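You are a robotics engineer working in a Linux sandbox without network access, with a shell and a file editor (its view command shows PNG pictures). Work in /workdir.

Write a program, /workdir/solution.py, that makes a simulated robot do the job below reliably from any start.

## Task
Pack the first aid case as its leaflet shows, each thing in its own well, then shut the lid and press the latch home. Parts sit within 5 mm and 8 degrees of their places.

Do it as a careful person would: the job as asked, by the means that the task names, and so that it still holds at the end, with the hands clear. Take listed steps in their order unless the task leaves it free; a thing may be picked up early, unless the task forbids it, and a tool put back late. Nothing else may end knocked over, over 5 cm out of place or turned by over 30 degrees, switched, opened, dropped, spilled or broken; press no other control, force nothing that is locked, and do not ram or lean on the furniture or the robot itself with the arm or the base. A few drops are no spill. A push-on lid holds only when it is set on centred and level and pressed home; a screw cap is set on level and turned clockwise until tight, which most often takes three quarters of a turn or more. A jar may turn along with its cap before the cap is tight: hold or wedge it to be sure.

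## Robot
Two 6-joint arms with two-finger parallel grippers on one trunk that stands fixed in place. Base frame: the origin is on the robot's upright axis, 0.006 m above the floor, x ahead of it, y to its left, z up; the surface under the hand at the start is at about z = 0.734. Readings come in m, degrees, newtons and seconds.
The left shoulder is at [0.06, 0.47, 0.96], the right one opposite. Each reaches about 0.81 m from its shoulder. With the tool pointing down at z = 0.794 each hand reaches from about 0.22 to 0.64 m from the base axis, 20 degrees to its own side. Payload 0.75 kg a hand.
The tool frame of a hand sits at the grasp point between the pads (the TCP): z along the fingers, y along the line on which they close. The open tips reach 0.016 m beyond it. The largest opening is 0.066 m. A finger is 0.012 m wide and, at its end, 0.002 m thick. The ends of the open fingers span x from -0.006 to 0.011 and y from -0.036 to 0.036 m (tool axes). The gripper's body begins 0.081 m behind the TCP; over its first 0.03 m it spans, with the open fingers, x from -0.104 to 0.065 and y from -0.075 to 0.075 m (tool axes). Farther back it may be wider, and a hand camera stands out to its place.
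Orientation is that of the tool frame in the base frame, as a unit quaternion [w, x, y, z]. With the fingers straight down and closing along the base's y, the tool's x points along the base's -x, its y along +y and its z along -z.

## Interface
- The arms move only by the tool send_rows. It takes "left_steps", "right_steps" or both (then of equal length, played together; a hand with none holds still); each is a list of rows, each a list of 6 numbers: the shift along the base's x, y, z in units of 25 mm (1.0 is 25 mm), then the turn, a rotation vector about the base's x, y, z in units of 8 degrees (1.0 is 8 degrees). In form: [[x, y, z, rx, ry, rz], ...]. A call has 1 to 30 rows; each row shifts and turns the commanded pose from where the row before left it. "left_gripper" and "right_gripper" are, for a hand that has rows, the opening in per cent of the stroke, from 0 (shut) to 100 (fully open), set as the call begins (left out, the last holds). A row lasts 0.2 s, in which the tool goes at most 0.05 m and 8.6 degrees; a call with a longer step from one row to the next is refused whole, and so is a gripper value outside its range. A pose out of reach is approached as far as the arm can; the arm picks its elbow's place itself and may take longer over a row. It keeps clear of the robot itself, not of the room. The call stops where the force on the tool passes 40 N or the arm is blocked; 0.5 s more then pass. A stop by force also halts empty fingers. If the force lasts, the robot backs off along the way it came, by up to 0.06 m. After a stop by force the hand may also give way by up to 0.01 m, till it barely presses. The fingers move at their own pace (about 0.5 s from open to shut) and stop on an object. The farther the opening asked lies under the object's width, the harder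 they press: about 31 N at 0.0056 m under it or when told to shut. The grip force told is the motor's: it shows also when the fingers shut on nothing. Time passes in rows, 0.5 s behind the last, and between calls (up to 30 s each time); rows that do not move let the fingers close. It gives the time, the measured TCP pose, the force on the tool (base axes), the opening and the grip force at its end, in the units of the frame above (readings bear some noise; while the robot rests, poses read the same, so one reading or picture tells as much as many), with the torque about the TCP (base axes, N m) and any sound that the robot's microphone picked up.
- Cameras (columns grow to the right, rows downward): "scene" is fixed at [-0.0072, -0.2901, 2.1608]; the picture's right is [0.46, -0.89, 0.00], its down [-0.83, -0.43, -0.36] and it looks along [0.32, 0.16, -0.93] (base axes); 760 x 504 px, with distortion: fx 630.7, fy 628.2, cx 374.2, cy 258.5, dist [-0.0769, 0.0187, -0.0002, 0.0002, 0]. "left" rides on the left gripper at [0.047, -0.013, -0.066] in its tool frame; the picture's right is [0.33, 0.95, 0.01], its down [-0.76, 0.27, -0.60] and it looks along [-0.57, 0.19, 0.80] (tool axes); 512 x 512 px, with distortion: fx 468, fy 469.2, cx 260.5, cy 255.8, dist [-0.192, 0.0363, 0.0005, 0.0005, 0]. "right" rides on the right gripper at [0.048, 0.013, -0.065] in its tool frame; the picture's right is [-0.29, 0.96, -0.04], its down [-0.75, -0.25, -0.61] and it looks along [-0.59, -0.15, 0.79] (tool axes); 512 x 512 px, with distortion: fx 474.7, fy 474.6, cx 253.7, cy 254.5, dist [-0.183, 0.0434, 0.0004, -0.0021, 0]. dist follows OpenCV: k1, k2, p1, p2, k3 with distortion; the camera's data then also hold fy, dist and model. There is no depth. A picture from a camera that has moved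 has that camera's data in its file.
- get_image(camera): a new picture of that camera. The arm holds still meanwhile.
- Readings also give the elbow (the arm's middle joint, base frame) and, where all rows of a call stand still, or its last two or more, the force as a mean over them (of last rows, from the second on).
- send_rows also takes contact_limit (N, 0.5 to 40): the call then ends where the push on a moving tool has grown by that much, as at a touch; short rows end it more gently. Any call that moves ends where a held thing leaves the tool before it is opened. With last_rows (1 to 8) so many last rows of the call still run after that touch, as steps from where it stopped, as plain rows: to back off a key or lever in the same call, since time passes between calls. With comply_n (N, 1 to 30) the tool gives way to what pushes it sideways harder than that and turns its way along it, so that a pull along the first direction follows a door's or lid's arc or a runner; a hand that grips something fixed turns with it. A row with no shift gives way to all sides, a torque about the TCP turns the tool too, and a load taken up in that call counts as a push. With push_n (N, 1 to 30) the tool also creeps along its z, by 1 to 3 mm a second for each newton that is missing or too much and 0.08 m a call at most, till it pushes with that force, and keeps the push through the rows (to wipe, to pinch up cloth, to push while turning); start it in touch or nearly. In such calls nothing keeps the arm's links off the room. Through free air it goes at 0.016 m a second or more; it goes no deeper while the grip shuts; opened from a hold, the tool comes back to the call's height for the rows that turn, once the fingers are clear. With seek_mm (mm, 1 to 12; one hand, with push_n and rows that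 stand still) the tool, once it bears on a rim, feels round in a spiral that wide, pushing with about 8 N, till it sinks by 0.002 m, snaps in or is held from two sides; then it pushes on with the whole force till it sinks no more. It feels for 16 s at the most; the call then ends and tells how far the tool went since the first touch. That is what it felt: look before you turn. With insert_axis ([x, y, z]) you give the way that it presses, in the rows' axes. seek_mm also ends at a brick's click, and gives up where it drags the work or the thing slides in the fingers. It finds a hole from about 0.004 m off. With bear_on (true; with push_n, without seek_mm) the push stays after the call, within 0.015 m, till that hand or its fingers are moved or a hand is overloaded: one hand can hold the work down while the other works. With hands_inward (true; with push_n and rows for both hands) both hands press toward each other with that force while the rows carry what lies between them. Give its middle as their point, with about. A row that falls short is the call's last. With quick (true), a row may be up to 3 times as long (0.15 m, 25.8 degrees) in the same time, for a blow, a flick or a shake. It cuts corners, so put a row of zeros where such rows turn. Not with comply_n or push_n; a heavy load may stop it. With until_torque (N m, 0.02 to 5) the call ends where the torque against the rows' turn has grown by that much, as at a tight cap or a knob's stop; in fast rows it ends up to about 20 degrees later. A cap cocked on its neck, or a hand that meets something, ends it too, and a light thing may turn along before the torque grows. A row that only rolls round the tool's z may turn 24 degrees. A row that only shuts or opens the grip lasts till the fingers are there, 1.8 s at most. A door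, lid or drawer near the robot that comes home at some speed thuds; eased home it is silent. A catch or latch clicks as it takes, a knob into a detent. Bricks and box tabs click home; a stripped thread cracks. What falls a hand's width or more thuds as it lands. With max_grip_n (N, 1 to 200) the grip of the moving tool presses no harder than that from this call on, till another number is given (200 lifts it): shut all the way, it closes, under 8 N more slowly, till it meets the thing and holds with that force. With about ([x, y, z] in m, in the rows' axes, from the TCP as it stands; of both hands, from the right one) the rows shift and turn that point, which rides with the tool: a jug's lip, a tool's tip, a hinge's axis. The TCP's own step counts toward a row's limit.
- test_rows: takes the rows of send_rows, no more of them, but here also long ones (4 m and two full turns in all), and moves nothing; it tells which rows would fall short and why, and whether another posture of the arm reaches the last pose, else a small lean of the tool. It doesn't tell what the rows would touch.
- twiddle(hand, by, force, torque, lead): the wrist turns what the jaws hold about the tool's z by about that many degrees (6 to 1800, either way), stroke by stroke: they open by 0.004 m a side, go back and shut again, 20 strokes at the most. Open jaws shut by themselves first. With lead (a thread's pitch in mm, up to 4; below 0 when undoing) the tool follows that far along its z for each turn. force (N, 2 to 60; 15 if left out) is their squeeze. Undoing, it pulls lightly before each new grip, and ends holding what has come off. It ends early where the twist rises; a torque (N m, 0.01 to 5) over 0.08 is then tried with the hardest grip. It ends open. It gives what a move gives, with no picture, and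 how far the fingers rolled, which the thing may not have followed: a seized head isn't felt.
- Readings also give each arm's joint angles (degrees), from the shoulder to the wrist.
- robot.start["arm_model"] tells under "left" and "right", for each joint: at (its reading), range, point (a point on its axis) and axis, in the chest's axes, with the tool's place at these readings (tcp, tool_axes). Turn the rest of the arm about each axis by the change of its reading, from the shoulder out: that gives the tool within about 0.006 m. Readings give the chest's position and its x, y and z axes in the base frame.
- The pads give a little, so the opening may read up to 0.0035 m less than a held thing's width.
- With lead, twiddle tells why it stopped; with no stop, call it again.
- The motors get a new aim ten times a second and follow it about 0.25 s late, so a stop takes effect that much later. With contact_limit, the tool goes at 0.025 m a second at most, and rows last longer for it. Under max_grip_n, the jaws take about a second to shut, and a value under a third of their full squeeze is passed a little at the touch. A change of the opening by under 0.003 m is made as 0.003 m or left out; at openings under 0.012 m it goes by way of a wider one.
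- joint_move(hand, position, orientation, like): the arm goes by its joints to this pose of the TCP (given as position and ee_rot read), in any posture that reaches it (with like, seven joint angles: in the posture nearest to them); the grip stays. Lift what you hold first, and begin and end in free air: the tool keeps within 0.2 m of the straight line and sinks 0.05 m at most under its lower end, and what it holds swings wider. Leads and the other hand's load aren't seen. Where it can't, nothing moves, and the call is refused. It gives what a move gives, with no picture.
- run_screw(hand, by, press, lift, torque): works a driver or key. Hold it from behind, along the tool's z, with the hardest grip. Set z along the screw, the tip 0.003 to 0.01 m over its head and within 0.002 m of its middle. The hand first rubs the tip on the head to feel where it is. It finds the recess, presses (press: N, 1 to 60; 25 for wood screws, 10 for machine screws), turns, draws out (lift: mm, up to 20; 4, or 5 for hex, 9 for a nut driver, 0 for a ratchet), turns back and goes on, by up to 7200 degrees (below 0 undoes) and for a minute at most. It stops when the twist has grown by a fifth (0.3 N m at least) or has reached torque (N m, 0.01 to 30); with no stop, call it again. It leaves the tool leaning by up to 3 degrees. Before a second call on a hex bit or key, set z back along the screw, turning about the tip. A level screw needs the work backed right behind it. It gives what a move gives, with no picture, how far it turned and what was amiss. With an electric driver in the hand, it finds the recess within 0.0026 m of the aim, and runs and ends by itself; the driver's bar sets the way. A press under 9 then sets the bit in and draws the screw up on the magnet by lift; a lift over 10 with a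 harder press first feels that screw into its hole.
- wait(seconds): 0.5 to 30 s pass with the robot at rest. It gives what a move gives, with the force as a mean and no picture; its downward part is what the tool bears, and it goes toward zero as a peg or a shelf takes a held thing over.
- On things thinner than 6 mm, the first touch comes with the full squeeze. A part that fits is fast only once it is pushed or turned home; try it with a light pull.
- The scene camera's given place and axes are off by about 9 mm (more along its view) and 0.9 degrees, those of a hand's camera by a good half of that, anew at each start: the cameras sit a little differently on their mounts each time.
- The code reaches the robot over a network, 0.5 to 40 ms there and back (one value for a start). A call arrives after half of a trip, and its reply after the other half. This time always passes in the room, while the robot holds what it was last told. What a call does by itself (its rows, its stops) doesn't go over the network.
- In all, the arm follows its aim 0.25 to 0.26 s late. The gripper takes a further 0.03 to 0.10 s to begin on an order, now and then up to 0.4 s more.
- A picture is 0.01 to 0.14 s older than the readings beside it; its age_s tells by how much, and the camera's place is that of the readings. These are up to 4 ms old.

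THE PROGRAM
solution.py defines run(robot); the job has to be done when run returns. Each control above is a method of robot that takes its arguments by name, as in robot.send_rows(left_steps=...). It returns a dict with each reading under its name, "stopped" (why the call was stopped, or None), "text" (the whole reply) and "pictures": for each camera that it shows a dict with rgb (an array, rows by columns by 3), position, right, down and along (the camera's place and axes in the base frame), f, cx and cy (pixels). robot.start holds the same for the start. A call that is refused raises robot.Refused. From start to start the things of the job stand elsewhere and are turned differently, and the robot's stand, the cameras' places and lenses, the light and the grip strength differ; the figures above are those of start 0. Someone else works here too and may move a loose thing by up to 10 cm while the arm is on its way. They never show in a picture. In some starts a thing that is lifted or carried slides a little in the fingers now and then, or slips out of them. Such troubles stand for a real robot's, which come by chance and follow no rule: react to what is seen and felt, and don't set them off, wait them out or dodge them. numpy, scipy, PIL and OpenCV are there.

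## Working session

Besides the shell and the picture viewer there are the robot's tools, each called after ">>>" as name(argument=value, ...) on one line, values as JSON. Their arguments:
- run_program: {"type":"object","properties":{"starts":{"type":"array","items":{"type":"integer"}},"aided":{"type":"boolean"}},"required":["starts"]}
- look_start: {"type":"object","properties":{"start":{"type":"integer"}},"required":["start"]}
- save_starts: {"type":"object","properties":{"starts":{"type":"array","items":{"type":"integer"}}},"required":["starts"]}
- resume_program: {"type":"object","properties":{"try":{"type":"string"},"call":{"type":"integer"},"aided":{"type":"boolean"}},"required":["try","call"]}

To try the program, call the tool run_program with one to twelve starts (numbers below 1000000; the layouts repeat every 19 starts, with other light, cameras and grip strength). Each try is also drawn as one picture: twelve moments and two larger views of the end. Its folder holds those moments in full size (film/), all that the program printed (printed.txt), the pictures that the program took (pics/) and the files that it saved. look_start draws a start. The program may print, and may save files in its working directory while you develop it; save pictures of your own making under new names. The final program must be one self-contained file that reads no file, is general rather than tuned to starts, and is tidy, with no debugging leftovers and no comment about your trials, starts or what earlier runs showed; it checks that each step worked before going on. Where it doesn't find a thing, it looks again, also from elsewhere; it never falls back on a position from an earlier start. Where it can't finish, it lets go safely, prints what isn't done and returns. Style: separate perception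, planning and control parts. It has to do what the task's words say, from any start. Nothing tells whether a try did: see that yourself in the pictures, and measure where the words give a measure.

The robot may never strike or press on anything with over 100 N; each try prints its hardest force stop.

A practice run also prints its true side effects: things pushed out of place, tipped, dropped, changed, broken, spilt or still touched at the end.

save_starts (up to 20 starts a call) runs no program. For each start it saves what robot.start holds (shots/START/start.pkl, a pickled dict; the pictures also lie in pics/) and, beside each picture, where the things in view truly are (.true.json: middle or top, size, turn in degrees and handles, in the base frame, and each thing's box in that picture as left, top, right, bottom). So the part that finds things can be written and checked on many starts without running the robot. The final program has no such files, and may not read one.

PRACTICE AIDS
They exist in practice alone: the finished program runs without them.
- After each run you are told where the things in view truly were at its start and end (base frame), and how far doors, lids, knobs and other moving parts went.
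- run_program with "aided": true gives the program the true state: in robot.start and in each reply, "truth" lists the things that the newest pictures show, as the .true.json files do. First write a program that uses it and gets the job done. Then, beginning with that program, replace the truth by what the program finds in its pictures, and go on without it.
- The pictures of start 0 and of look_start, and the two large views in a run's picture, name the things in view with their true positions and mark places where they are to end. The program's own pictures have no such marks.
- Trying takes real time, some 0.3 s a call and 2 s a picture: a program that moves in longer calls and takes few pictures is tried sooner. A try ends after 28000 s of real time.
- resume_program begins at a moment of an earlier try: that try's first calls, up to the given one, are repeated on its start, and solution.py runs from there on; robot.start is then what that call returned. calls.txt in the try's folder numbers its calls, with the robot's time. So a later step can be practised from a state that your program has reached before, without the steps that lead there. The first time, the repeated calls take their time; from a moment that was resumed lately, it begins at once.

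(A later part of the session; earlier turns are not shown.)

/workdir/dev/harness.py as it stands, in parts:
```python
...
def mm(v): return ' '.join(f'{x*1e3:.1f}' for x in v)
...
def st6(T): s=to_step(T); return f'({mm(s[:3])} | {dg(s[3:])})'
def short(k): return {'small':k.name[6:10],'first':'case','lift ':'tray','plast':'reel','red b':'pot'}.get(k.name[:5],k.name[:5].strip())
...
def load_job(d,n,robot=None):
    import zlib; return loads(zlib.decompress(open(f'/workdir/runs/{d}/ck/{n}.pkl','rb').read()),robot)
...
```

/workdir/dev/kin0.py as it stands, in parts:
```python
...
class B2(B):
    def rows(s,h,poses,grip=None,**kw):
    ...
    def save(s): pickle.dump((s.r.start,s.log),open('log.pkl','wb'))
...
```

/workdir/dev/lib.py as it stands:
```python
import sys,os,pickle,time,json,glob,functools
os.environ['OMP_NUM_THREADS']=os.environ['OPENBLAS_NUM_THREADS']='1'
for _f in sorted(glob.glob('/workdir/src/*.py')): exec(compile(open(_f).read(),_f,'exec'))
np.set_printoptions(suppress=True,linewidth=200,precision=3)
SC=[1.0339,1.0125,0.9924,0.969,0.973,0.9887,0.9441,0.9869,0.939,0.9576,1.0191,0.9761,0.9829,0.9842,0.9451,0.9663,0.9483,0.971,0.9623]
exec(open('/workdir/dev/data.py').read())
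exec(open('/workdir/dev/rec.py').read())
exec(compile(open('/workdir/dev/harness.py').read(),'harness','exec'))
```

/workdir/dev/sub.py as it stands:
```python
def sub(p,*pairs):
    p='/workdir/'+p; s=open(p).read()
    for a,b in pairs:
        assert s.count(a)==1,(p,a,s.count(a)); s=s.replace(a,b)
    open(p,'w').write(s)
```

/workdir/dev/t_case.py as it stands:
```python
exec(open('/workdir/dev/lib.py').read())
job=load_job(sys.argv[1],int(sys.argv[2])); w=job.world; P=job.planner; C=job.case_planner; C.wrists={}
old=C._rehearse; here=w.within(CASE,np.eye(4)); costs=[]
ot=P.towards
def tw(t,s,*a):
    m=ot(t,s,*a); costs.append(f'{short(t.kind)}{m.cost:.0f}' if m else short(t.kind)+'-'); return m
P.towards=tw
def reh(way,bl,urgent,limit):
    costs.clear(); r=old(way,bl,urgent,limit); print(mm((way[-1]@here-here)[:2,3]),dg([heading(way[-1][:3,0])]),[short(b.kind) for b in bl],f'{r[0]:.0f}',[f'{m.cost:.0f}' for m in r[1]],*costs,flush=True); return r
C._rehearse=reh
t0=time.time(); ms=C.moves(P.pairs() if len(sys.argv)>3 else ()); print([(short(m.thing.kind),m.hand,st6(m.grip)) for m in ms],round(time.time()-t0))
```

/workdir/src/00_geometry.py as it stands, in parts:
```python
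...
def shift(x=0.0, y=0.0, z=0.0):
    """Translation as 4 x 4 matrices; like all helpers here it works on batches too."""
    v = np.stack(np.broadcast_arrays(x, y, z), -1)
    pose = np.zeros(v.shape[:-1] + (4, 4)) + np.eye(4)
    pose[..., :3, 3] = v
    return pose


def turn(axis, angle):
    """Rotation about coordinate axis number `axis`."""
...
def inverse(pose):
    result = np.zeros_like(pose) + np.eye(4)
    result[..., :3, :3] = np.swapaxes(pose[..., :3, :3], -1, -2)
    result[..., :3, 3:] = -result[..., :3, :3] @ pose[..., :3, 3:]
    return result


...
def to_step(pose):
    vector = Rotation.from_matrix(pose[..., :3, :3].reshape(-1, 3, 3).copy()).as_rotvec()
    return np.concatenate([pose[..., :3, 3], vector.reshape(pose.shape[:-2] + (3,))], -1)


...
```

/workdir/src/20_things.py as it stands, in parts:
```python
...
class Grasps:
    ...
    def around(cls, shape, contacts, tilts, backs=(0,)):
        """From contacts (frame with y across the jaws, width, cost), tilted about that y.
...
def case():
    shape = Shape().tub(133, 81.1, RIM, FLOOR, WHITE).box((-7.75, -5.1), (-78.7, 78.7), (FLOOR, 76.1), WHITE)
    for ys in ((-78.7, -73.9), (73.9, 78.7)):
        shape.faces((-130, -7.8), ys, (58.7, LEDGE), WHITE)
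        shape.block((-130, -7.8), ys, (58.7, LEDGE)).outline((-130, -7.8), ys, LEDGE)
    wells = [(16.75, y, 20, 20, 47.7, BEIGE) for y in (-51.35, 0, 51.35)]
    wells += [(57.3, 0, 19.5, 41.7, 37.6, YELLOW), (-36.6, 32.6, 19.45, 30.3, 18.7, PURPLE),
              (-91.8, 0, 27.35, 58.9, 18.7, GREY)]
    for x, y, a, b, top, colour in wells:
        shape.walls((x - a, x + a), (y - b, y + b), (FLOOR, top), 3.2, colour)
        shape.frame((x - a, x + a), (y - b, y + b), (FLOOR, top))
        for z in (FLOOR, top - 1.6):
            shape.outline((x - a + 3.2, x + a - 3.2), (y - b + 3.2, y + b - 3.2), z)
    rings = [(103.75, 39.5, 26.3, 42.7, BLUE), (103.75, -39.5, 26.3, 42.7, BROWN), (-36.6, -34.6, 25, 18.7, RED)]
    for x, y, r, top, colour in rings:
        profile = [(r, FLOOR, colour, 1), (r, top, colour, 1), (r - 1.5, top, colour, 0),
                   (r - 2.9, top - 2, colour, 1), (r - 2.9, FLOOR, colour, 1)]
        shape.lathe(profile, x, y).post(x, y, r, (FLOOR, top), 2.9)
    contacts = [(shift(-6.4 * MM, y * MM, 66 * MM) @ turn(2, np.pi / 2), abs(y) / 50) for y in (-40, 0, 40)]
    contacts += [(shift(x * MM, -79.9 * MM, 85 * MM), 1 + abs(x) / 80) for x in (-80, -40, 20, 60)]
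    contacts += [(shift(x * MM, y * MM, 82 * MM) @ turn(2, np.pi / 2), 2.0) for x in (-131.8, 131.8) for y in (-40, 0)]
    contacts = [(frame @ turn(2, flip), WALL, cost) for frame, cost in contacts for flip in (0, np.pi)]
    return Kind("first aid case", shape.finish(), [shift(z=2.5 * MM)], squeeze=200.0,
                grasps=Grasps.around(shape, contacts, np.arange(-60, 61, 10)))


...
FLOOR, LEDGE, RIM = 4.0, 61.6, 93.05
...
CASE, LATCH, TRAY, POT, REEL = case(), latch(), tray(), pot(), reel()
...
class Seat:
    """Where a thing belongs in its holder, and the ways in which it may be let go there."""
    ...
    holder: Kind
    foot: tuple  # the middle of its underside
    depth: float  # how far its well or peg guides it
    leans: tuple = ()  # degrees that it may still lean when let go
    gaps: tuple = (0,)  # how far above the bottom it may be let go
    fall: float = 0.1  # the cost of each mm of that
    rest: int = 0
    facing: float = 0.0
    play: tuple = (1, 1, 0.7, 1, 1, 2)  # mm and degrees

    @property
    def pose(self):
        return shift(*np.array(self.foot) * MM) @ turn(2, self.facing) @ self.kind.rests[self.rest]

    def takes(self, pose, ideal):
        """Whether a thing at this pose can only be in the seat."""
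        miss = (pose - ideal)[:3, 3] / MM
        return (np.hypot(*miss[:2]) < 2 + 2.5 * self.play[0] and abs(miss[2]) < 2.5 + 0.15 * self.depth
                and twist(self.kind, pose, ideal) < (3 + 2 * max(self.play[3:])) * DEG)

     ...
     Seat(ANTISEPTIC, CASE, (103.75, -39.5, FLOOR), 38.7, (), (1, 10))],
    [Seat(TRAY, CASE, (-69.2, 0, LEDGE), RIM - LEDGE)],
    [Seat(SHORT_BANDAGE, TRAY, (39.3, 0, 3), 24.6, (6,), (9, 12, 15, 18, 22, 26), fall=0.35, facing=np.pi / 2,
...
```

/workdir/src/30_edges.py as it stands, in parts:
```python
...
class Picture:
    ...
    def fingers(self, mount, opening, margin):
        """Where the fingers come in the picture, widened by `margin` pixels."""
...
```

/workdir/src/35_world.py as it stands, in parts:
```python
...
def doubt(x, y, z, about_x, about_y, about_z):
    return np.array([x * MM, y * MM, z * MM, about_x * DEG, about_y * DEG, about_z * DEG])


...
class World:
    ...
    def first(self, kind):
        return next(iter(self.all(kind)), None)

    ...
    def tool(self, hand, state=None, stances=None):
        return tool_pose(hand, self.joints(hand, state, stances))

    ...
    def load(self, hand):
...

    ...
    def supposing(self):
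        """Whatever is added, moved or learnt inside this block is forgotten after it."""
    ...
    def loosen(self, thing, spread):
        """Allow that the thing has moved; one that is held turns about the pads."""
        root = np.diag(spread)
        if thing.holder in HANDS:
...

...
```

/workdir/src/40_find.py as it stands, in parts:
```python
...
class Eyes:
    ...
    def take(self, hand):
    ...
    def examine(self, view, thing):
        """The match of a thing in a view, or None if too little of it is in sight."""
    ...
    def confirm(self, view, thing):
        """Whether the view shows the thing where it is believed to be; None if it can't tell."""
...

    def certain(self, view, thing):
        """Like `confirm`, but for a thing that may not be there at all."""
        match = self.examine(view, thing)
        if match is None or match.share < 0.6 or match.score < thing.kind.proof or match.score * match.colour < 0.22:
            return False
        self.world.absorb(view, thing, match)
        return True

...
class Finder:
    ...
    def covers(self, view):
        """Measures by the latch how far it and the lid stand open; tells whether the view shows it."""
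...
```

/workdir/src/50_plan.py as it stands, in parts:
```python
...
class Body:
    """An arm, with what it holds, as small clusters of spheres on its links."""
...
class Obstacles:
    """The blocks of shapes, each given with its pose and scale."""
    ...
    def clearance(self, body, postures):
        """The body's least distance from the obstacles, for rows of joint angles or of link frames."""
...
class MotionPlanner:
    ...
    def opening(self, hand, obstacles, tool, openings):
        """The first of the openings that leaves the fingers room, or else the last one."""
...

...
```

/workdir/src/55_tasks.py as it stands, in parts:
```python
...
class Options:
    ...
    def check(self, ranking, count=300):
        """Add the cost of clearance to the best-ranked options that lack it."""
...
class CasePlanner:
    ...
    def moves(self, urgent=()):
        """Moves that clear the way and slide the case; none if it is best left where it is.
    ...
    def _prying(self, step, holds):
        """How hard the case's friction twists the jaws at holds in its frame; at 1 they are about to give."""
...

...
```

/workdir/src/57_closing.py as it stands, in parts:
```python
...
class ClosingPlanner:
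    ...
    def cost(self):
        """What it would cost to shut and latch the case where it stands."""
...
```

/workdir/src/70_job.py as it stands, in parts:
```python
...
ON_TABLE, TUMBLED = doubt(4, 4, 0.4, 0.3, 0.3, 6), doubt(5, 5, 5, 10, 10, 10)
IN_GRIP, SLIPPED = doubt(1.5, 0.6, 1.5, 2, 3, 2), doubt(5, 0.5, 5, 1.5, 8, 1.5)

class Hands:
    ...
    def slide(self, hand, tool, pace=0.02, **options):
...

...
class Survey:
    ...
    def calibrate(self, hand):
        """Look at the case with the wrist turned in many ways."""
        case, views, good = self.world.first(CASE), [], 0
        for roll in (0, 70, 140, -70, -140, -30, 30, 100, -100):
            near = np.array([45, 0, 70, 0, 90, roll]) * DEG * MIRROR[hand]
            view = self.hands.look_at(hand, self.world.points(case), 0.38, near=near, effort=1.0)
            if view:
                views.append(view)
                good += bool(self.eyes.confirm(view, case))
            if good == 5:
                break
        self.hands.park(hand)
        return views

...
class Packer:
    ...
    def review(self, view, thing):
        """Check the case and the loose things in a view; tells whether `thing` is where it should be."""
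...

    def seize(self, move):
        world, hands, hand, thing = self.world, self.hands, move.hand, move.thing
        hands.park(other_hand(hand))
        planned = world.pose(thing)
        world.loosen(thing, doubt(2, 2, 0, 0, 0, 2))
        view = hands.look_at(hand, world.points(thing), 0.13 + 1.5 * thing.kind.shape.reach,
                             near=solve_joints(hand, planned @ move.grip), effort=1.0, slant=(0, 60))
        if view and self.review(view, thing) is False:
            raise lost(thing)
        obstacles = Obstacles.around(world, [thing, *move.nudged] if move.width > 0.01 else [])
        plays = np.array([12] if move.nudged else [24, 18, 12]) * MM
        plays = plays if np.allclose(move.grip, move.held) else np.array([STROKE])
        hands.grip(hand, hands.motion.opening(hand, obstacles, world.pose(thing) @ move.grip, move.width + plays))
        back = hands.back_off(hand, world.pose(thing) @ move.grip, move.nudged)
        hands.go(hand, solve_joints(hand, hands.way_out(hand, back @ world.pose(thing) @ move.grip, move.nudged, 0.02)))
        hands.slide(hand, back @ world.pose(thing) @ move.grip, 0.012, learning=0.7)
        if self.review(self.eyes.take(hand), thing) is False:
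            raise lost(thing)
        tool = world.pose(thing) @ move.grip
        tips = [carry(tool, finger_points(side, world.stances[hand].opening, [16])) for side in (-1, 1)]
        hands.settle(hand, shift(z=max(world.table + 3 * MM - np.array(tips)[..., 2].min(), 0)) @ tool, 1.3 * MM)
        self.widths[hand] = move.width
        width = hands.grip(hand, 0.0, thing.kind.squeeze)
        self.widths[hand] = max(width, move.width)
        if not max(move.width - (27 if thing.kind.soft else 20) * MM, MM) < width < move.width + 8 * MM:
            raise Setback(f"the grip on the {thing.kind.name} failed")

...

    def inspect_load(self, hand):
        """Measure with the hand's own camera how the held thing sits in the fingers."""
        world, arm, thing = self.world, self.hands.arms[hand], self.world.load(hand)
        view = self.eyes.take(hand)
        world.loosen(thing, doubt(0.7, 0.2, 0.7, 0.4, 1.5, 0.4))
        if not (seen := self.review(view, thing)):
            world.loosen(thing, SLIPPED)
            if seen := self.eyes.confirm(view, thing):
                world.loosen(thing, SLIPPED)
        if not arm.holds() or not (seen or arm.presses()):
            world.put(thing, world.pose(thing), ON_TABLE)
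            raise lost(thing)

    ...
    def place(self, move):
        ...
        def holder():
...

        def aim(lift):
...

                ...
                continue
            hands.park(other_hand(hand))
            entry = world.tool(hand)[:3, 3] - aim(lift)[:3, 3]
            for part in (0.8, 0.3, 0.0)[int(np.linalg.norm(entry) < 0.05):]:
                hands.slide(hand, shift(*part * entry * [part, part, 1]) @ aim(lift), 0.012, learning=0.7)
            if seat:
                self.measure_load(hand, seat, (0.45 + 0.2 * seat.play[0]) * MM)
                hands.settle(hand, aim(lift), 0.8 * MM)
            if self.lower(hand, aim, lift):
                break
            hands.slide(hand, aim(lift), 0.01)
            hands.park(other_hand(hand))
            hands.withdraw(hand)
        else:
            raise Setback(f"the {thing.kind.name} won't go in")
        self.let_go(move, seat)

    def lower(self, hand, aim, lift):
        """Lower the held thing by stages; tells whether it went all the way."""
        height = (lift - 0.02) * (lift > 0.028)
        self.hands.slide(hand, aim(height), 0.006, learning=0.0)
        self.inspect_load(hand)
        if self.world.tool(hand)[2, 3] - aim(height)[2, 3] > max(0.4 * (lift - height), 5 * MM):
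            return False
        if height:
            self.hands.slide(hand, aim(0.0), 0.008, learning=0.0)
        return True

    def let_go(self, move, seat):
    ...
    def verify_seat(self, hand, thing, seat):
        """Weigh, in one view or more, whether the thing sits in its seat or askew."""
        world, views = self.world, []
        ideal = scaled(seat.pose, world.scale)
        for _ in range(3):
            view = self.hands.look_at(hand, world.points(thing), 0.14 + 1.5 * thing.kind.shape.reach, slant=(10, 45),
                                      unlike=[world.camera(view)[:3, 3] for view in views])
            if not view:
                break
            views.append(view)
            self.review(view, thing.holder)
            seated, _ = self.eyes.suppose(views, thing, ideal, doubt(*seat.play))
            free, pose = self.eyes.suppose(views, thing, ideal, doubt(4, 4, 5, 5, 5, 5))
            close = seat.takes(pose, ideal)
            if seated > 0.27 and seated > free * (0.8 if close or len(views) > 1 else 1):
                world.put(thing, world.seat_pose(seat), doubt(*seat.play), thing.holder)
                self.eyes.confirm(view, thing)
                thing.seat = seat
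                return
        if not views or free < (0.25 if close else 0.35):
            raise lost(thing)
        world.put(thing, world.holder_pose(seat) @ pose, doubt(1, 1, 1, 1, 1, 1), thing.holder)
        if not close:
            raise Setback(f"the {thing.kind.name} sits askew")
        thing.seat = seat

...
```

```bash
cd /workdir && cat > tmp/e.py <<'E'
exec(open('dev/sub.py').read())
sub('src/40_find.py',('''    def certain(self, view, thing):''','''    def has_moved(self, view, thing, spread):
        """Whether the thing fits the view clearly better if it is allowed to have moved by so much."""
        stayed = self.examine(view, thing)
        with self.world.supposing():
            self.world.loosen(thing, spread)
            moved = self.examine(view, thing)
        return bool(stayed and moved) and moved.score > max(1.12 * stayed.score, 0.25)

    def certain(self, view, thing):'''))
sub('src/70_job.py',('''IN_GRIP, SLIPPED = doubt(1.5, 0.6, 1.5, 2, 3, 2), doubt(5, 0.5, 5, 1.5, 8, 1.5)''','''IN_GRIP, CANTED, SLIPPED = doubt(1.5, 0.6, 1.5, 2, 3, 2), doubt(2, 1, 2, 3, 5, 3), doubt(5, 0.5, 5, 1.5, 8, 1.5)'''),
('''    def inspect_load(self, hand):
        """Measure with the hand's own camera how the held thing sits in the fingers."""
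        world, arm, thing = self.world, self.hands.arms[hand], self.world.load(hand)
        view = self.eyes.take(hand)
        world.loosen(thing, doubt(0.7, 0.2, 0.7, 0.4, 1.5, 0.4))
        if not (seen := self.review(view, thing)):
            world.loosen(thing, SLIPPED)
            if seen := self.eyes.confirm(view, thing):
                world.loosen(thing, SLIPPED)
''','''    def canted(self, view, thing):
        """Whether a view suggests that a held thing has turned in the jaws; if so, its pose is doubted."""
        suspect = not thing.kind.soft and self.eyes.has_moved(view, thing, CANTED)
        self.world.loosen(thing, suspect * CANTED)
        return suspect

    def inspect_load(self, hand):
        """Measure with the hand's own camera how the held thing sits in the fingers."""
        world, arm, thing = self.world, self.hands.arms[hand], self.world.load(hand)
        view = self.eyes.take(hand)
        world.loosen(thing, doubt(0.7, 0.2, 0.7, 0.4, 1.5, 0.4))
        canted = self.canted(view, thing)
        if seen := self.review(view, thing):
            world.loosen(thing, (canted or thing.kind is TRAY) * CANTED / 2)
        else:
            world.loosen(thing, SLIPPED)
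            if seen := self.eyes.confirm(view, thing):
                world.loosen(thing, SLIPPED)
'''),
('''            if view and self.review(view, thing) is False:
                world.loosen(thing, 2 * IN_GRIP)
                self.eyes.confirm(view, thing)
''','''            if view:
                self.canted(view, thing)
                if self.review(view, thing) is False:
                    world.loosen(thing, 2 * IN_GRIP)
                    self.eyes.confirm(view, thing)
'''),
('''            if self.lower(hand, aim, lift):''','''            if self.lower(hand, aim, lift, holder()[:3, 0] * (seat.sidestep * MM if seat else 0)):'''),
('''    def lower(self, hand, aim, lift):
        """Lower the held thing by stages; tells whether it went all the way."""
        height = (lift - 0.02) * (lift > 0.028)
        self.hands.slide(hand, aim(height), 0.006, learning=0.0)
        self.inspect_load(hand)
        if self.world.tool(hand)[2, 3] - aim(height)[2, 3] > max(0.4 * (lift - height), 5 * MM):
            return False
        if height:
            self.hands.slide(hand, aim(0.0), 0.008, learning=0.0)
        return True
''','''    def lower(self, hand, aim, lift, sidestep):
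        """Lower the held thing by stages; tells whether it went all the way."""
        height = (lift - 0.02 + 2 * np.linalg.norm(sidestep)) * (lift > 0.028)
        self.hands.slide(hand, aim(height), 0.006, learning=0.0)
        self.inspect_load(hand)
        if self.world.tool(hand)[2, 3] - aim(height)[2, 3] > max(0.4 * (lift - height), 5 * MM):
            return False
        if sidestep.any():
            self.hands.slide(hand, shift(*sidestep) @ aim(height), 0.006, learning=0.0)
        if height:
            self.hands.slide(hand, shift(*sidestep / 2) @ aim(0.0), 0.008, learning=0.0)
        return not height or self.world.tool(hand)[2, 3] - aim(0.0)[2, 3] < 7 * MM
'''),
('''            self.review(view, thing.holder)
            seated, _ =''','''            related = self.review(view, thing.holder) or len(views) > 1
            seated, _ ='''),
('''            if seated > 0.27 and seated > free * (0.8 if close or len(views) > 1 else 1):''','''            if related and seated > max(seat.proof, free * (0.8 if close or len(views) > 1 else 1)):'''),
('''        if not views or free < (0.25 if close else 0.35):''','''        if not views or free < (seat.proof - 0.02 if close else 0.35):'''))
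sub('src/20_things.py',('''    play: tuple = (1, 1, 0.7, 1, 1, 2)  # mm and degrees
''','''    play: tuple = (1, 1, 0.7, 1, 1, 2)  # mm and degrees
    sidestep: float = 0.0  # mm along the holder's x, once past its rim, to clear a lower wall
    proof: float = 0.27  # the share of its edges that must show there
'''),
('''< (3 + 2 * max(self.play[3:])) * DEG)''','''< (2 + 2.3 * max(self.play[3:])) * DEG)'''),
('''    [Seat(TRAY, CASE, (-69.2, 0, LEDGE), RIM - LEDGE)],''','''    [Seat(TRAY, CASE, (-69.2, 0, LEDGE), RIM - LEDGE, play=(1, 1, 0.7, 0.6, 0.6, 0.7), sidestep=-2, proof=0.58)],'''))
E
python3 tmp/e.py; grep -n "MOVE\|DONE\|SETBACK" runs/044_start207/log.txt | cut -c1-170 | head -50; ls runs/044_start207/ck
```

```text
58:[104] MOVE white r seat c10 grip (0.0 -1.9 21.3 | 124.7 124.7 -5.4) cpu 101
106:[135] DONE white r seat c10 [0.6 -0.8 -1.0 / 0.2] TRUE white 1,-1,-2/0 ''
107:[135] MOVE purpl r seat c8 grip (-0.0 -0.0 26.2 | 175.7 -0.0 39.0) cpu 106
143:[157] DONE purpl r seat c8 [-0.0 -0.0 0.0 / 0.0] TRUE purpl 1,-3,31/10! Setback('the purple lozenge carton is not where it should be')
144:[157] SETBACK the purple lozenge carton is not where it should be ['carry_out', 'verify_seat']
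158:[176] MOVE pot r seat c3 grip (-2.5 4.3 18.4 | 139.3 -80.4 37.3) cpu 122
210:[210] DONE pot r seat c3 [-0.0 0.0 0.0 / 0.0] TRUE pot 1,-1,-2/0 ''
211:[210] SETBACK no hand can get at the next piece of work []
212:[210] SETBACK no hand can get at the next piece of work []
213:[210] SETBACK no hand can get at the next piece of work []
104.pkl
135.pkl
157.pkl
176.pkl
210.pkl
```

```bash
cd /workdir && sed -n 118,158p runs/044_start207/log.txt | cut -c1-150; timeout 500 python3 dev/t_case.py 044_start207 210 u 2>&1 | head -30 | cut -c1-200
```

```text
[146] PIC r place inspect_load
[146]    purpl sc 0.62 col 0.91 sh 1.00 n 134 sur 1.3
[146]  load shift (-0.0 0.4 0.2 | -0.5 -3.4 -0.5)
[148]  move r place by 198.6 -245.1 36.0 miss -0.9 1.7 0.4 | 0.1 0.3 -0.3 F [3. 1. 3.] w 0.0486  
[149] PIC r measure_load inspect_load
[149]    case sc 0.78 col 0.99 sh 0.26 n 600 sur 1.3
[149]    purpl sc 0.51 col 0.99 sh 1.00 n 138 sur 2.9
[149]  load shift (-0.3 0.3 0.2 | -0.7 1.6 -1.0)
[149]  witness shift 0.0 0.0 0.0 | 0.0 0.0 0.0
[150]  move r place by -8.6 8.0 -18.5 miss -0.7 0.2 -1.4 | -0.4 -0.1 0.1 F [-3. -2.  4.] w 0.0486  
[151]  move r place by -0.2 0.6 -6.5 miss 0.6 -0.3 0.6 | 0.1 0.1 -0.0 F [4. 2. 4.] w 0.0486  
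[152] PIC r measure_load inspect_load
[152]    case sc 0.81 col 1.00 sh 0.18 n 439 sur 1.4
[152]    purpl sc 0.50 col 0.97 sh 1.00 n 134 sur 0.5
[152]  load shift (-0.2 -0.0 0.1 | -0.2 0.5 -0.0)
[152]  witness shift 0.0 0.0 0.0 | 0.0 0.0 0.0
[153]  move r lower by -0.1 0.5 -0.2 miss -0.6 -0.5 -0.3 | -0.0 -0.0 -0.3 F [-20.  -9.   2.] w 0.0486  
[154] PIC r lower inspect_load
[154]    case sc 0.82 col 0.99 sh 0.18 n 434 sur 1.7
[154]    purpl sc 0.65 col 0.96 sh 1.00 n 129 sur 4.3
[154]  load shift (0.6 -0.4 -0.8 | 1.1 2.1 1.0)
[154]  release at 0.2 -2.3 29.0 9.6 tilt 28.0
[155]  grip r 65.7 -> 65.7 0.1 
[156]  move r let_go by 4.5 0.8 24.6 miss -0.9 -1.4 -1.1 | -0.1 0.1 -0.4 F [-0.  2. -8.] w 0.0657  
[157]  move r withdraw by 0.0 0.0 20.0 miss 0.4 0.1 0.3 | -0.1 -0.0 -0.2 F [ 0.  1. -8.] w 0.0657  
[157] DONE purpl r seat c8 [-0.0 -0.0 0.0 / 0.0] TRUE purpl 1,-3,31/10! Setback('the purple lozenge carton is not where it should be')
[157] SETBACK the purple lozenge carton is not where it should be ['carry_out', 'verify_seat']
[158]  move r rise by 0.0 0.0 30.0 miss 0.4 -0.0 -0.5 | -0.1 0.1 0.0 F [ 0.  1. -7.] w 0.0657  
[161] PIC r find_again sweep
[163] PIC r find_again sweep
[166] PIC l find_fallen look_around
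[166]    case sc 0.68 col 0.92 sh 0.84 n 600 sur 1.0
[169] PIC l find_fallen look_around
[169]    case sc 0.67 col 0.95 sh 0.66 n 600 sur 1.0
[172] PIC r find_fallen look_around
[172]    case sc 0.67 col 0.96 sh 0.85 n 600 sur 1.0
[174] PIC r find_fallen look_around
[174]    case sc 0.67 col 0.92 sh 0.93 n 600 sur 0.9
[176] PIC r find_fallen make_sure
[176]    case sc 0.72 col 0.97 sh 0.67 n 600 sur 1.1
[176] MOVE pot r seat c3 grip (-2.5 4.3 18.4 | 139.3 -80.4 37.3) cpu 122
-220.0 60.0 -0.1 ['short'] inf []
-220.0 40.0 23.9 ['short'] inf []
-200.0 100.0 -12.1 ['long', 'short'] inf []
-160.0 40.0 -0.1 ['short'] inf []
-180.0 220.0 23.9 ['yello', 'long', 'anti'] inf []
-200.0 160.0 -12.1 ['yello', 'long', 'short'] inf []
-180.0 220.0 -12.1 ['yello', 'long', 'anti'] inf []
-220.0 160.0 11.9 ['yello', 'long', 'short'] inf []
-140.0 180.0 -24.1 ['yello', 'long', 'anti'] inf []
-220.0 100.0 23.9 ['yello', 'long', 'short'] inf []
-180.0 160.0 23.9 ['yello', 'long', 'short'] inf []
-140.0 240.0 -24.1 ['yello', 'long', 'sali', 'anti'] inf []
-200.0 60.0 -24.1 ['short'] inf []
-220.0 220.0 11.9 ['yello', 'long', 'anti', 'short'] inf []
-160.0 100.0 23.9 ['yello', 'long', 'short'] inf []
-140.0 140.0 -12.1 ['yello', 'long', 'short'] inf []
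-120.0 240.0 23.9 ['yello', 'long', 'anti'] inf []
-140.0 80.0 -12.1 ['yello', 'long', 'short'] inf []
-100.0 140.0 -24.1 ['yello', 'long'] inf []
-120.0 180.0 23.9 ['yello', 'long', 'anti', 'short'] inf []
-140.0 40.0 23.9 ['short'] inf []
-140.0 220.0 -0.1 ['yello', 'long', 'anti'] inf []
-180.0 -0.0 23.9 ['short', 'reel'] inf []
-100.0 200.0 -12.1 ['yello', 'long', 'anti'] inf []
-100.0 40.0 -12.1 ['long', 'short'] inf []
[] 33
```

```bash
cd /workdir && timeout 500 python3 dev/t_case.py 044_start207 104 2>&1 | head -30 | cut -c1-200; python3 -c "
from PIL import Image
import glob
f=sorted(glob.glob('runs/044_start207/film/*'))[-1]; im=Image.open(f); print(im.size); im.save('tmp/show.png')"
```

```text
-220.0 60.0 0.0 ['purpl', 'short'] inf []
-200.0 100.0 -12.0 ['purpl', 'long', 'short'] inf []
-220.0 80.0 24.0 ['purpl', 'long', 'short'] inf []
-160.0 40.0 0.0 ['purpl', 'short'] inf []
-200.0 160.0 -12.0 ['purpl', 'yello', 'long', 'short'] inf []
-220.0 160.0 12.0 ['purpl', 'yello', 'long', 'short'] inf []
-220.0 20.0 24.0 ['purpl', 'pot', 'short'] inf []
-200.0 60.0 -24.0 ['purpl', 'short'] inf []
-180.0 120.0 24.0 ['purpl', 'yello', 'long', 'short'] inf []
-160.0 140.0 -24.0 ['purpl', 'yello', 'long', 'short'] inf []
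-180.0 220.0 24.0 ['purpl', 'yello', 'long', 'anti'] inf []
-160.0 240.0 -24.0 ['purpl', 'yello', 'long', 'sali', 'anti'] inf []
-220.0 220.0 12.0 ['purpl', 'yello', 'long', 'anti', 'short'] inf []
-120.0 200.0 -24.0 ['purpl', 'yello', 'long', 'anti'] inf []
-140.0 100.0 -12.0 ['purpl', 'yello', 'long', 'short'] inf []
-200.0 220.0 -12.0 ['purpl', 'yello', 'long', 'anti', 'short'] inf []
-120.0 40.0 -12.0 ['long', 'short'] inf []
-140.0 160.0 24.0 ['purpl', 'yello', 'long', 'short'] inf []
-120.0 20.0 24.0 ['short', 'reel'] inf []
-160.0 60.0 24.0 ['purpl', 'long', 'short'] inf []
-120.0 240.0 24.0 ['purpl', 'yello', 'long', 'anti'] inf []
-100.0 100.0 -24.0 ['purpl', 'yello', 'long', 'short'] inf []
-160.0 220.0 0.0 ['purpl', 'yello', 'long', 'anti'] inf []
-60.0 -20.0 24.0 ['reel'] inf []
-160.0 160.0 0.0 ['purpl', 'yello', 'long', 'short'] inf []
[] 40
(640, 400)
```

View /workdir/tmp/show.png

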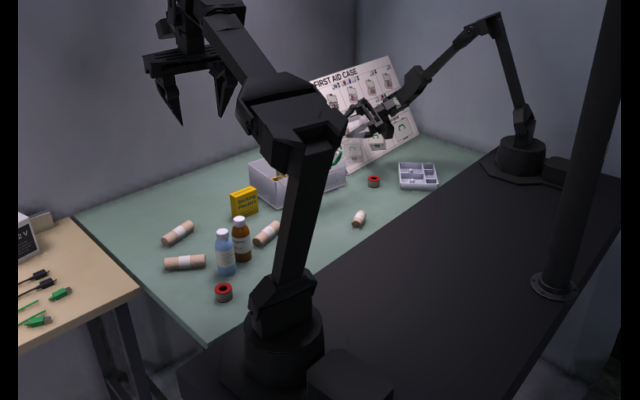

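```bash
cd /workdir && cat > tmp/t.py <<'E'
exec(open('/workdir/dev/lib.py').read())
job=load_job('044_start207',104); w=job.world; P=job.planner; C=job.case_planner; C.wrists={}
oa=P.aside
def aside(t,r): m=oa(t,r); print(' aside',short(t.kind),m and round(m.cost)); return m
P.aside=aside
def _slide(case, poses):
    self=C
    options = self.packing.options(CASE, Obstacles.around(self.world), poses)
    a=[np.isfinite(options.cost[options.pose==k]).sum() for k in range(3)]
    options.check(np.where(options.pose == 0, options.cost, np.inf), 2000)
    options.obstacles = Obstacles.around(self.world, [thing for thing in self.world.things if thing is case or thing.seat])
    options.check(options.cost, 2000)
    b=[np.isfinite(options.cost[options.pose==k]).sum() for k in range(3)]
    table = np.full((len(poses), options.holds), np.inf)
    table[options.pose, options.hold] = options.cost
    holds=(inverse(poses[0]) @ options.tool)[:, :3, 3]
    prying = self._prying(to_step(inverse(poses[0]) @ poses[-1]), holds)
    ok=(options.pose==0)&np.isfinite(table.sum(0)[options.hold])
    print(' slide',a,b,ok.sum(),sorted({(round(p,2),*np.round(h[:2]*100).astype(int).tolist()) for p,h in zip(prying[ok].tolist(),holds[ok])})[:4])
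C._slide=_slide
n=0; old=C._rehearse
def reh(*a):
    global n; n+=1
    if n>5: sys.exit()
    return old(*a)
C._rehearse=reh
C.moves()
E
python3 tmp/t.py 2>&1 | sed 's/np.int64//g' | head -30
```

```text
 aside purpl 1
 aside short 5
 slide [(44), (117), (202)] [(0), (110), (193)] 0 []
 aside purpl 1
 aside long 5
 aside short 5
 slide [(44), (110), (192)] [(0), (107), (190)] 0 []
 aside purpl 1
 aside long 5
 aside short 5
 slide [(44), (99), (209)] [(0), (89), (199)] 0 []
 aside purpl 1
 aside short 5
 slide [(44), (98), (153)] [(0), (81), (151)] 0 []
 aside purpl 1
 aside yello 3
 aside long 5
 aside short 5
 slide [(44), (99), (180)] [(0), (99), (174)] 0 []
```

```bash
cd /workdir && grep -c "has_moved\|sidestep" src/40_find.py src/70_job.py src/20_things.py && sed -n '/^class Body/,/^class MotionPlanner/p' src/50_plan.py
```

```text
src/40_find.py:1
src/70_job.py:7
src/20_things.py:2
class Body:
    """An arm, with what it holds, as small clusters of spheres on its links."""

    SIZE = 24

    def __init__(self, world, hand, opening, load=None, limbs=True):
        fingers = [finger_points(side, opening, np.arange(16, -73, -4.4)) for side in (-1, 1)]
        lens = np.r_[world.mount(hand)[:3, 3] + [3 * MM, 0, -13 * MM], 21 * MM]
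        groups = [(5, np.pad(np.reshape(fingers, (-1, 3)), ((0, 0), (0, 1)))), (5, np.vstack([PALM_SPHERES, lens]))]
        if limbs:
            groups += LIMB_SPHERES.items()
        if load is not None:
            groups.append((5, np.pad(load, ((0, 0), (0, 1)))))
        clusters = [(link, cluster) for link, spheres in groups for cluster in self._split(spheres)]
        self.hand, self.links = hand, np.array([link for link, _ in clusters])
        self.spheres = np.array([cluster for _, cluster in clusters], np.float32)
        centres = self.spheres[..., :3]
        self.middles = (centres.max(1) + centres.min(1)) / 2
        self.reaches = (np.linalg.norm(centres - self.middles[:, None], axis=-1) + self.spheres[..., 3]).max(1)

    @classmethod
    def now(cls, world, hand):
        thing = world.load(hand)
        return cls(world, hand, world.stances[hand].opening, thing and world.points(thing, world.in_hand(thing)))

    def _split(self, spheres):
        if len(spheres) <= self.SIZE:
            return [np.resize(spheres, (self.SIZE, 4))]
        order = np.argsort(spheres[:, np.ptp(spheres[:, :3], axis=0).argmax()])
        return [cluster for half in np.array_split(spheres[order], 2) for cluster in self._split(half)]


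class Obstacles:
    """The blocks of shapes, each given with its pose and scale."""

    def __init__(self, placed):
        self.to_local = np.concatenate([inverse(pose @ shift(*shape.blocks[:, :3].T * scale))
                                        for shape, pose, scale in placed]).astype(np.float32)
        self.sizes = np.vstack([shape.blocks[:, 3:] * scale for shape, _, scale in placed]).astype(np.float32)

    @classmethod
    def around(cls, world, without=(), arm=None, rises=(0.0,), extra=()):
        """The room and the things in it; also an arm, as it stands and as it may rise or sink."""
        placed = [(thing.kind.shape, world.pose(thing)) for thing in world.things
                  if thing not in without and (thing.holder not in HANDS or thing.holder == arm)]
        if world.first(CASE) not in without:
            placed += [cover for cover in world.covers() + world.ghosts if cover[0] not in without]
        placed = [(ROOM, shift(z=world.table) @ world.desk, 1), (STAND, np.eye(4), 1), *extra,
                  *((shape, pose, world.scale) for shape, pose in placed)]
        if world.leaflet:
            placed.append((*world.leaflet, 1))
        if world.unknown:
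            placed.append((Shape().block((230, 950), (-900, 650), (0, world.unknown / MM)), shift(z=world.table), 1))
        if arm:
            frames = link_frames(arm, world.joints(arm))
            placed += [(shape, shift(z=rise) @ frames[link], 1) for link, shape in {**LIMBS, 5: HAND}.items() for rise in rises]
        return cls(placed)

    def distances(self, points):
        """From each point to each block."""
        local = points.astype(np.float32) @ self.to_local[:, :3, :3].reshape(-1, 3).T
        return block_distance(local.reshape(points.shape[:-1] + (-1, 3)) + self.to_local[:, :3, 3], self.sizes)

    def room(self, points):
        """From each point to the nearest obstacle other than the table, which comes first."""
        return self.distances(points)[..., 1:].min(-1)

    def clearance(self, body, postures):
        """The body's least distance from the obstacles, for rows of joint angles or of link frames."""
        result = np.full(len(postures), FAR)
        for first in range(0, len(postures), 100):
            part = postures[first:first + 100]
            frames = link_frames(body.hand, part) if part.ndim == 2 else np.broadcast_to(part, (len(part), 6, 4, 4))
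            frames = frames.astype(np.float32)[:, body.links]
            rough = self.distances(carry(frames, body.middles[:, None])[:, :, 0]) - body.reaches[:, None]
            row, cluster, block = np.nonzero(rough < FAR)
            spheres = body.spheres[cluster]
            local = carry(self.to_local[block] @ frames[row, cluster], spheres[..., :3])
            gaps = block_distance(local, self.sizes[block, None]) - spheres[..., 3]
            np.minimum.at(result, first + row, gaps.min(1, initial=FAR))
        return result


class MotionPlanner:
```

```bash
cd /workdir && cat > tmp/t.py <<'E'
exec(open('/workdir/dev/lib.py').read())
job=load_job('044_start207',104); w=job.world; P=job.planner; case=w.first(CASE); p=w.pose(case); print(st6(p),w.lid/DEG,w.scale)
o=P.options(CASE,Obstacles.around(w),[p]); rows=[]
for k in range(len(o.cost)):
    b=Body(w,HANDS[o.hand[k]],o.opening[k]); g=[ob.clearance(b,o.q[k][None])[0] for ob in (o.obstacles,Obstacles([(CASE.shape,p,w.scale)]),Obstacles([(s,q,w.scale) for s,q in w.covers()]))]
    rows.append((-g[0],f'{HANDS[o.hand[k]][0]} {mm((inverse(p)@o.tool[k])[:3,3])} tilt {np.arccos(-o.tool[k][2,2])/DEG:.0f} c {o.cost[k]:.1f} gaps {mm(g)}'))
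for r in sorted(rows)[:14]: print(r[1])
E
python3 tmp/t.py 2>&1 | head -30
```

```text
(594.4 -106.9 735.1 | -0.0 -0.0 78.9) 110.0 0.9701718662282784
r -127.9 -38.0 85.8 tilt 30 c 2.1 gaps -3.9 6.0 0.1
r -127.9 -0.3 85.9 tilt 20 c 1.7 gaps -8.9 6.0 -8.9
r -127.9 -2.4 85.4 tilt 0 c 1.5 gaps -10.7 6.0 22.0
r -127.9 -39.1 85.9 tilt 20 c 1.8 gaps -12.5 6.0 22.0
r -127.9 -1.4 85.7 tilt 10 c 1.5 gaps -12.9 6.0 6.8
r -127.9 -40.2 85.7 tilt 10 c 1.7 gaps -14.0 6.0 22.0
r -127.9 -35.4 84.9 tilt 10 c 1.3 gaps -14.4 6.0 13.2
r -127.9 1.4 85.7 tilt 10 c 3.2 gaps -14.7 6.0 22.0
r -127.9 2.4 85.4 tilt 0 c 1.4 gaps -16.5 6.0 -0.2
r -127.9 -34.5 84.2 tilt 20 c 1.1 gaps -18.5 6.0 -7.4
r -79.5 -77.5 88.5 tilt 40 c 3.3 gaps -22.9 6.0 22.0
r -127.9 3.4 84.9 tilt 10 c 1.2 gaps -23.2 6.0 -23.2
r -83.2 -77.5 85.4 tilt 40 c 2.0 gaps -23.4 6.0 22.0
r -127.9 0.8 85.8 tilt 30 c 2.1 gaps -23.5 6.0 -23.5
```

```bash
cd /workdir && cat > tmp/e.py <<'E'
exec(open('dev/sub.py').read())
sub('src/20_things.py',('''for x in (-80, -40, 20, 60)]
    contacts += [(shift(x * MM, y * MM, 82 * MM) @ turn(2, np.pi / 2), 2.0) for x in (-131.8, 131.8) for y in (-40, 0)]''',
'''for x in (-105, -80, -40, 20, 60, 105)]
    contacts += [(shift(x * MM, y * MM, z * MM) @ turn(2, np.pi / 2), 2.0)
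                 for x in (-131.8, 131.8) for y, z in ((-60, 86), (-45, 86), (-30, 82), (0, 82))]'''))
E
python3 tmp/e.py; sed -i 's/for r in sorted(rows)\[:14\]/print(len(rows)); print(st6(w.leaflet[1]),w.leaflet[0].half)\nfor r in sorted(rows)[:14]/' tmp/t.py; python3 tmp/t.py 2>&1 | head -30; sed -n '/^class MotionPlanner/,$p' src/50_plan.py
```

```text
(594.4 -106.9 735.1 | -0.0 -0.0 78.9) 110.0 0.9701718662282784
65
(530.6 -473.5 730.2 | 1.0 -62.0 1.6) [0.157 0.209 0.002]
r -127.9 -28.3 85.8 tilt 30 c 2.1 gaps -2.8 6.0 -2.8
r -127.9 -42.8 89.7 tilt 30 c 2.1 gaps -6.4 6.0 4.6
r -127.9 -0.3 85.9 tilt 20 c 1.7 gaps -8.9 6.0 -8.9
r -127.9 -2.4 85.4 tilt 0 c 1.5 gaps -10.7 6.0 22.0
r -127.9 -31.5 85.4 tilt 0 c 2.7 gaps -11.0 6.0 22.0
r -127.9 -57.4 89.7 tilt 30 c 2.1 gaps -11.0 6.0 12.5
r -127.9 -53.9 88.1 tilt 20 c 1.2 gaps -11.8 6.0 12.2
r -127.9 -45.0 89.6 tilt 10 c 1.8 gaps -12.0 6.0 22.0
r -127.9 -30.5 85.7 tilt 10 c 1.6 gaps -12.3 6.0 22.0
r -127.9 -29.4 85.9 tilt 20 c 1.8 gaps -12.4 6.0 18.5
r -127.9 -1.4 85.7 tilt 10 c 1.5 gaps -12.9 6.0 6.8
r -127.9 -40.3 88.7 tilt 10 c 1.4 gaps -13.2 6.0 19.1
r -127.9 -54.8 88.7 tilt 10 c 1.7 gaps -13.5 6.0 22.0
r -127.9 -58.5 89.7 tilt 20 c 1.8 gaps -13.6 6.0 22.0
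class MotionPlanner:
    """Postures and ways for one arm at a time."""

    def __init__(self, world):
        self.world = world
        self.random = np.random.default_rng(0)

    def strain(self, hand, q):
        """How close joint angles come to the ends of their ranges; infinite if the arm can't take them."""
        read = q - self.world.zero(hand)
        slack = np.minimum(read - LOWEST, HIGHEST - read) / (np.array([3, 3, 9, 3, 6, 3]) * DEG)
        return np.where((slack.min(-1) > 0) & (shoulder_gap(q) > 0.2), 2 * np.exp(-np.maximum(slack, 0)).sum(-1), np.inf)

    def line(self, hand, start, end):
        """Joint angles along a straight way of the tool."""
        step = to_step(inverse(start) @ end)
        count = 2 + int(max(np.linalg.norm(step[:3]) / 0.012, np.linalg.norm(step[3:]) / (5 * DEG)))
        return solve_joints(hand, start @ to_pose(np.linspace(0, 1, count)[1:, None] * step))

    def _probe(self, body, obstacles, tool, ways, lengths):
        """Poses, joint angles, clearances and summed-up costs along straight ways from a tool pose."""
        poses = shift(*np.moveaxis(ways[:, None] * lengths[:, None], -1, 0)) @ tool
        q = solve_joints(body.hand, poses)
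        gap = obstacles.clearance(body, q.reshape(-1, 6)).reshape(q.shape[:2])
        strain = np.minimum(self.strain(body.hand, q), np.where(lengths < 0.015, 3, np.inf))
        cost = np.cumsum(np.exp(-np.maximum(gap, -6 * MM) / 0.003), 1) + 0.1 * np.maximum.accumulate(strain, 1)
        return poses, q, gap, cost + 0.3 * (1 - ways[:, 2:])

    def back_off(self, body, obstacles, tool):
        """The best short shift out of a grip; if it can, it keeps the thing midway between the jaws."""
        pitch, sideways = np.mgrid[-75:76:15, -24:25:12].reshape(2, -1) * DEG
        ways = -(tool @ turn(1, pitch) @ turn(0, sideways))[:, :3, 2]
        cost = self._probe(body, obstacles, tool, ways, np.arange(5, 26, 5) * MM)[3][:, -1]
        return 25 * MM * ways[np.argmin(cost + 20 * np.abs(sideways) + 20 * np.maximum(0.4 - ways[:, 2], 0))]

    def way_out(self, body, obstacles, tool, least=0.03, graze=MM):
        """A tool pose in open space with a clear straight way to this one, or None."""
        ways = [carry(turn(2, a * DEG) @ turn(1, b * DEG), Z[None])[0] for b in (12, 30, 55) for a in range(0, 360, 45)]
        ways = np.array([Z, -tool[:3, 2], unit(Z - tool[:3, 2]), unit(Z - tool[2, 1] * tool[:3, 1])] + ways)
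        lengths = np.r_[0:20:4, 20:151:10] * MM
        poses, q, gap, cost = self._probe(body, obstacles, tool, ways, lengths)
        barred = (np.abs(q - q[0, 0]).max(-1) > 70 * DEG) | (gap < min(gap[0, 0], 0) - graze)
        cost += lengths + 100 * np.maximum(0.019 - gap, 0)
        cost[np.logical_or.accumulate(barred, 1) | (lengths < least) | (gap < 0.007)] = np.inf
        return poses[np.unravel_index(cost.argmin(), cost.shape)] if np.isfinite(cost.min()) else None

    def opening(self, hand, obstacles, tool, openings):
        """The first of the openings that leaves the fingers room, or else the last one."""
        q, openings = solve_joints(hand, tool)[None], np.minimum(openings, STROKE)
        gaps = [obstacles.clearance(Body(self.world, hand, opening), q)[0] for opening in openings]
        return next(opening for opening, gap in zip(openings, gaps) if gap >= min(gaps[-1], 1.5 * MM + (opening - openings[-1]) / 3))

    def route(self, hand, end):
        """Postures to go through to another one, straight in joint space; None if there is no way."""
        return next(filter(None, (self._route(hand, end, margin * MM) for margin in (21, 15, 10, 7))), None)

    def _route(self, hand, end, margin):
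        body, start = Body.now(self.world, hand), self.world.joints(hand)
        obstacles = Obstacles.around(self.world, arm=other_hand(hand))
        at_ends = obstacles.clearance(body, np.array([start, end]))

        def clear(a, b):
            way = np.linspace(a, b, 3 + int(travel(a, b) / 0.015))
            needed = [gap - 2 * MM + 0.1 * travel(way, q) for gap, q in zip(at_ends, (start, end))]
            return (shoulder_gap(way).min() > min(0.17, shoulder_gap(start) - 0.01)
                    and np.all(obstacles.clearance(body, way) >= np.minimum(np.minimum(*needed), margin)))

        if clear(start, end):
            return [end]
        part = self.random.choice([0, 0, 0.25, 0.5, 0.75, 1, 1], (400, 1))
        lift, fold = self.random.uniform(0, 1, (2, 400, 1)) ** 1.5
        change = lift * [0, -55, 0, 0, 35, 0] + fold * [0, -35, 55, 0, -15, 0]
        vias = start + part * (end - start) + (change + (lift + fold) * self.random.normal(0, 10, (400, 6))) * DEG
        nearby = shift(*self.random.normal(0.05 * Z, 0.07, (100, 3)).T)[:, None] @ tool_pose(hand, np.array([start, end]))
        vias = self.random.permutation(np.vstack([vias, *solve_joints(hand, nearby)]))
        vias = vias[np.isfinite(self.strain(hand, vias))]
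        nodes = np.vstack([start, end, vias[obstacles.clearance(body, vias) > margin][:180]])
        lengths, passed = travel(nodes[:, None], nodes) + 0.12, set()
        for _ in range(500):
            after = dijkstra(lengths, indices=1, return_predecessors=True)[1]
            if after[0] < 0:
                break
            path = [0]
            while path[-1] != 1:
                path.append(after[path[-1]])
            for a, b in zip(path, path[1:]):
                if (a, b) not in passed and not clear(nodes[a], nodes[b]):
                    lengths[a, b] = lengths[b, a] = np.inf
                    lengths[[k for k in (a, b) if k > 1]] += 0.03
                    break
                passed.add((a, b))
            else:
                return list(nodes[path[1:]])
        return None

    def viewpoints(self, hand, points, distance, near=None, effort=0.25, slant=(0, 50), rises=(0.0,), unlike=()):
        """Postures from which the hand's camera sees much of the points, with that share, best first."""
        world, count = self.world, 4000
        lens, points = world.lenses[hand], thin_out(points, 80)
        aims = points[self.random.choice(len(points), (count, 3))].mean(1)
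        angles = self.random.uniform([-180, slant[0], -180], [180, slant[1], 180], (count, 3)).T * DEG
        cameras = (shift(*aims.T) @ turn(2, angles[0]) @ turn(1, angles[1]) @ turn(2, angles[2])
                   @ shift(z=distance * self.random.uniform(0.85, 1.6, count)) @ DOWN @ turn(0, -7 * DEG))
        q = solve_joints(hand, cameras @ inverse(world.mount(hand)))
        keep = self.strain(hand, q) < 1.5
        q, cameras = q[keep], cameras[keep]
        local = carry(inverse(cameras), points)
        sharpness = np.minimum(distance / np.linalg.norm(local, axis=-1), 1)
        seen = sharpness * lens.shows(lens.project(local)) * (local[..., 2] > 0.08) / len(points)
        loss = effort * travel(q, world.joints(hand) if near is None else near) + 0.3 * (1 + cameras[:, 2, 2])
        for place in unlike:
            parallax = np.linalg.norm(unit(cameras[:, :3, 3] - points.mean(0)) - unit(place - points.mean(0)), axis=1)
            loss += np.exp(-(parallax / 0.45) ** 2)
        order = np.argsort(loss - seen.sum(1))[:500]
        obstacles = Obstacles.around(world, arm=other_hand(hand), rises=rises)
        order = order[obstacles.clearance(Body.now(world, hand), q[order]) >= FAR][:60]
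        solids = world.solids(np.eye(4))
        del solids[len(world.things) + HANDS.index(hand)]
        veils = [(shape, scaled(pose, 1 / world.scale)) for shape, pose in world.covers()]
        for k in order:
            to_camera = scaled(inverse(cameras[k]), 1 / world.scale)
            for group, through in ((solids, 0.0), (veils, 0.4)):
                depth = trace([(shape, to_camera @ pose) for shape, pose in group], local[k] / local[k, :, 2:], Z)[0]
                seen[k] *= np.where(depth * world.scale > local[k, :, 2] - 3 * MM, 1, through)
        order = order[np.argsort(loss[order] - seen[order].sum(1) / seen[order].sum(1).max(initial=0.2))]
        return [(q[k], seen[k].sum()) for k in order]
```

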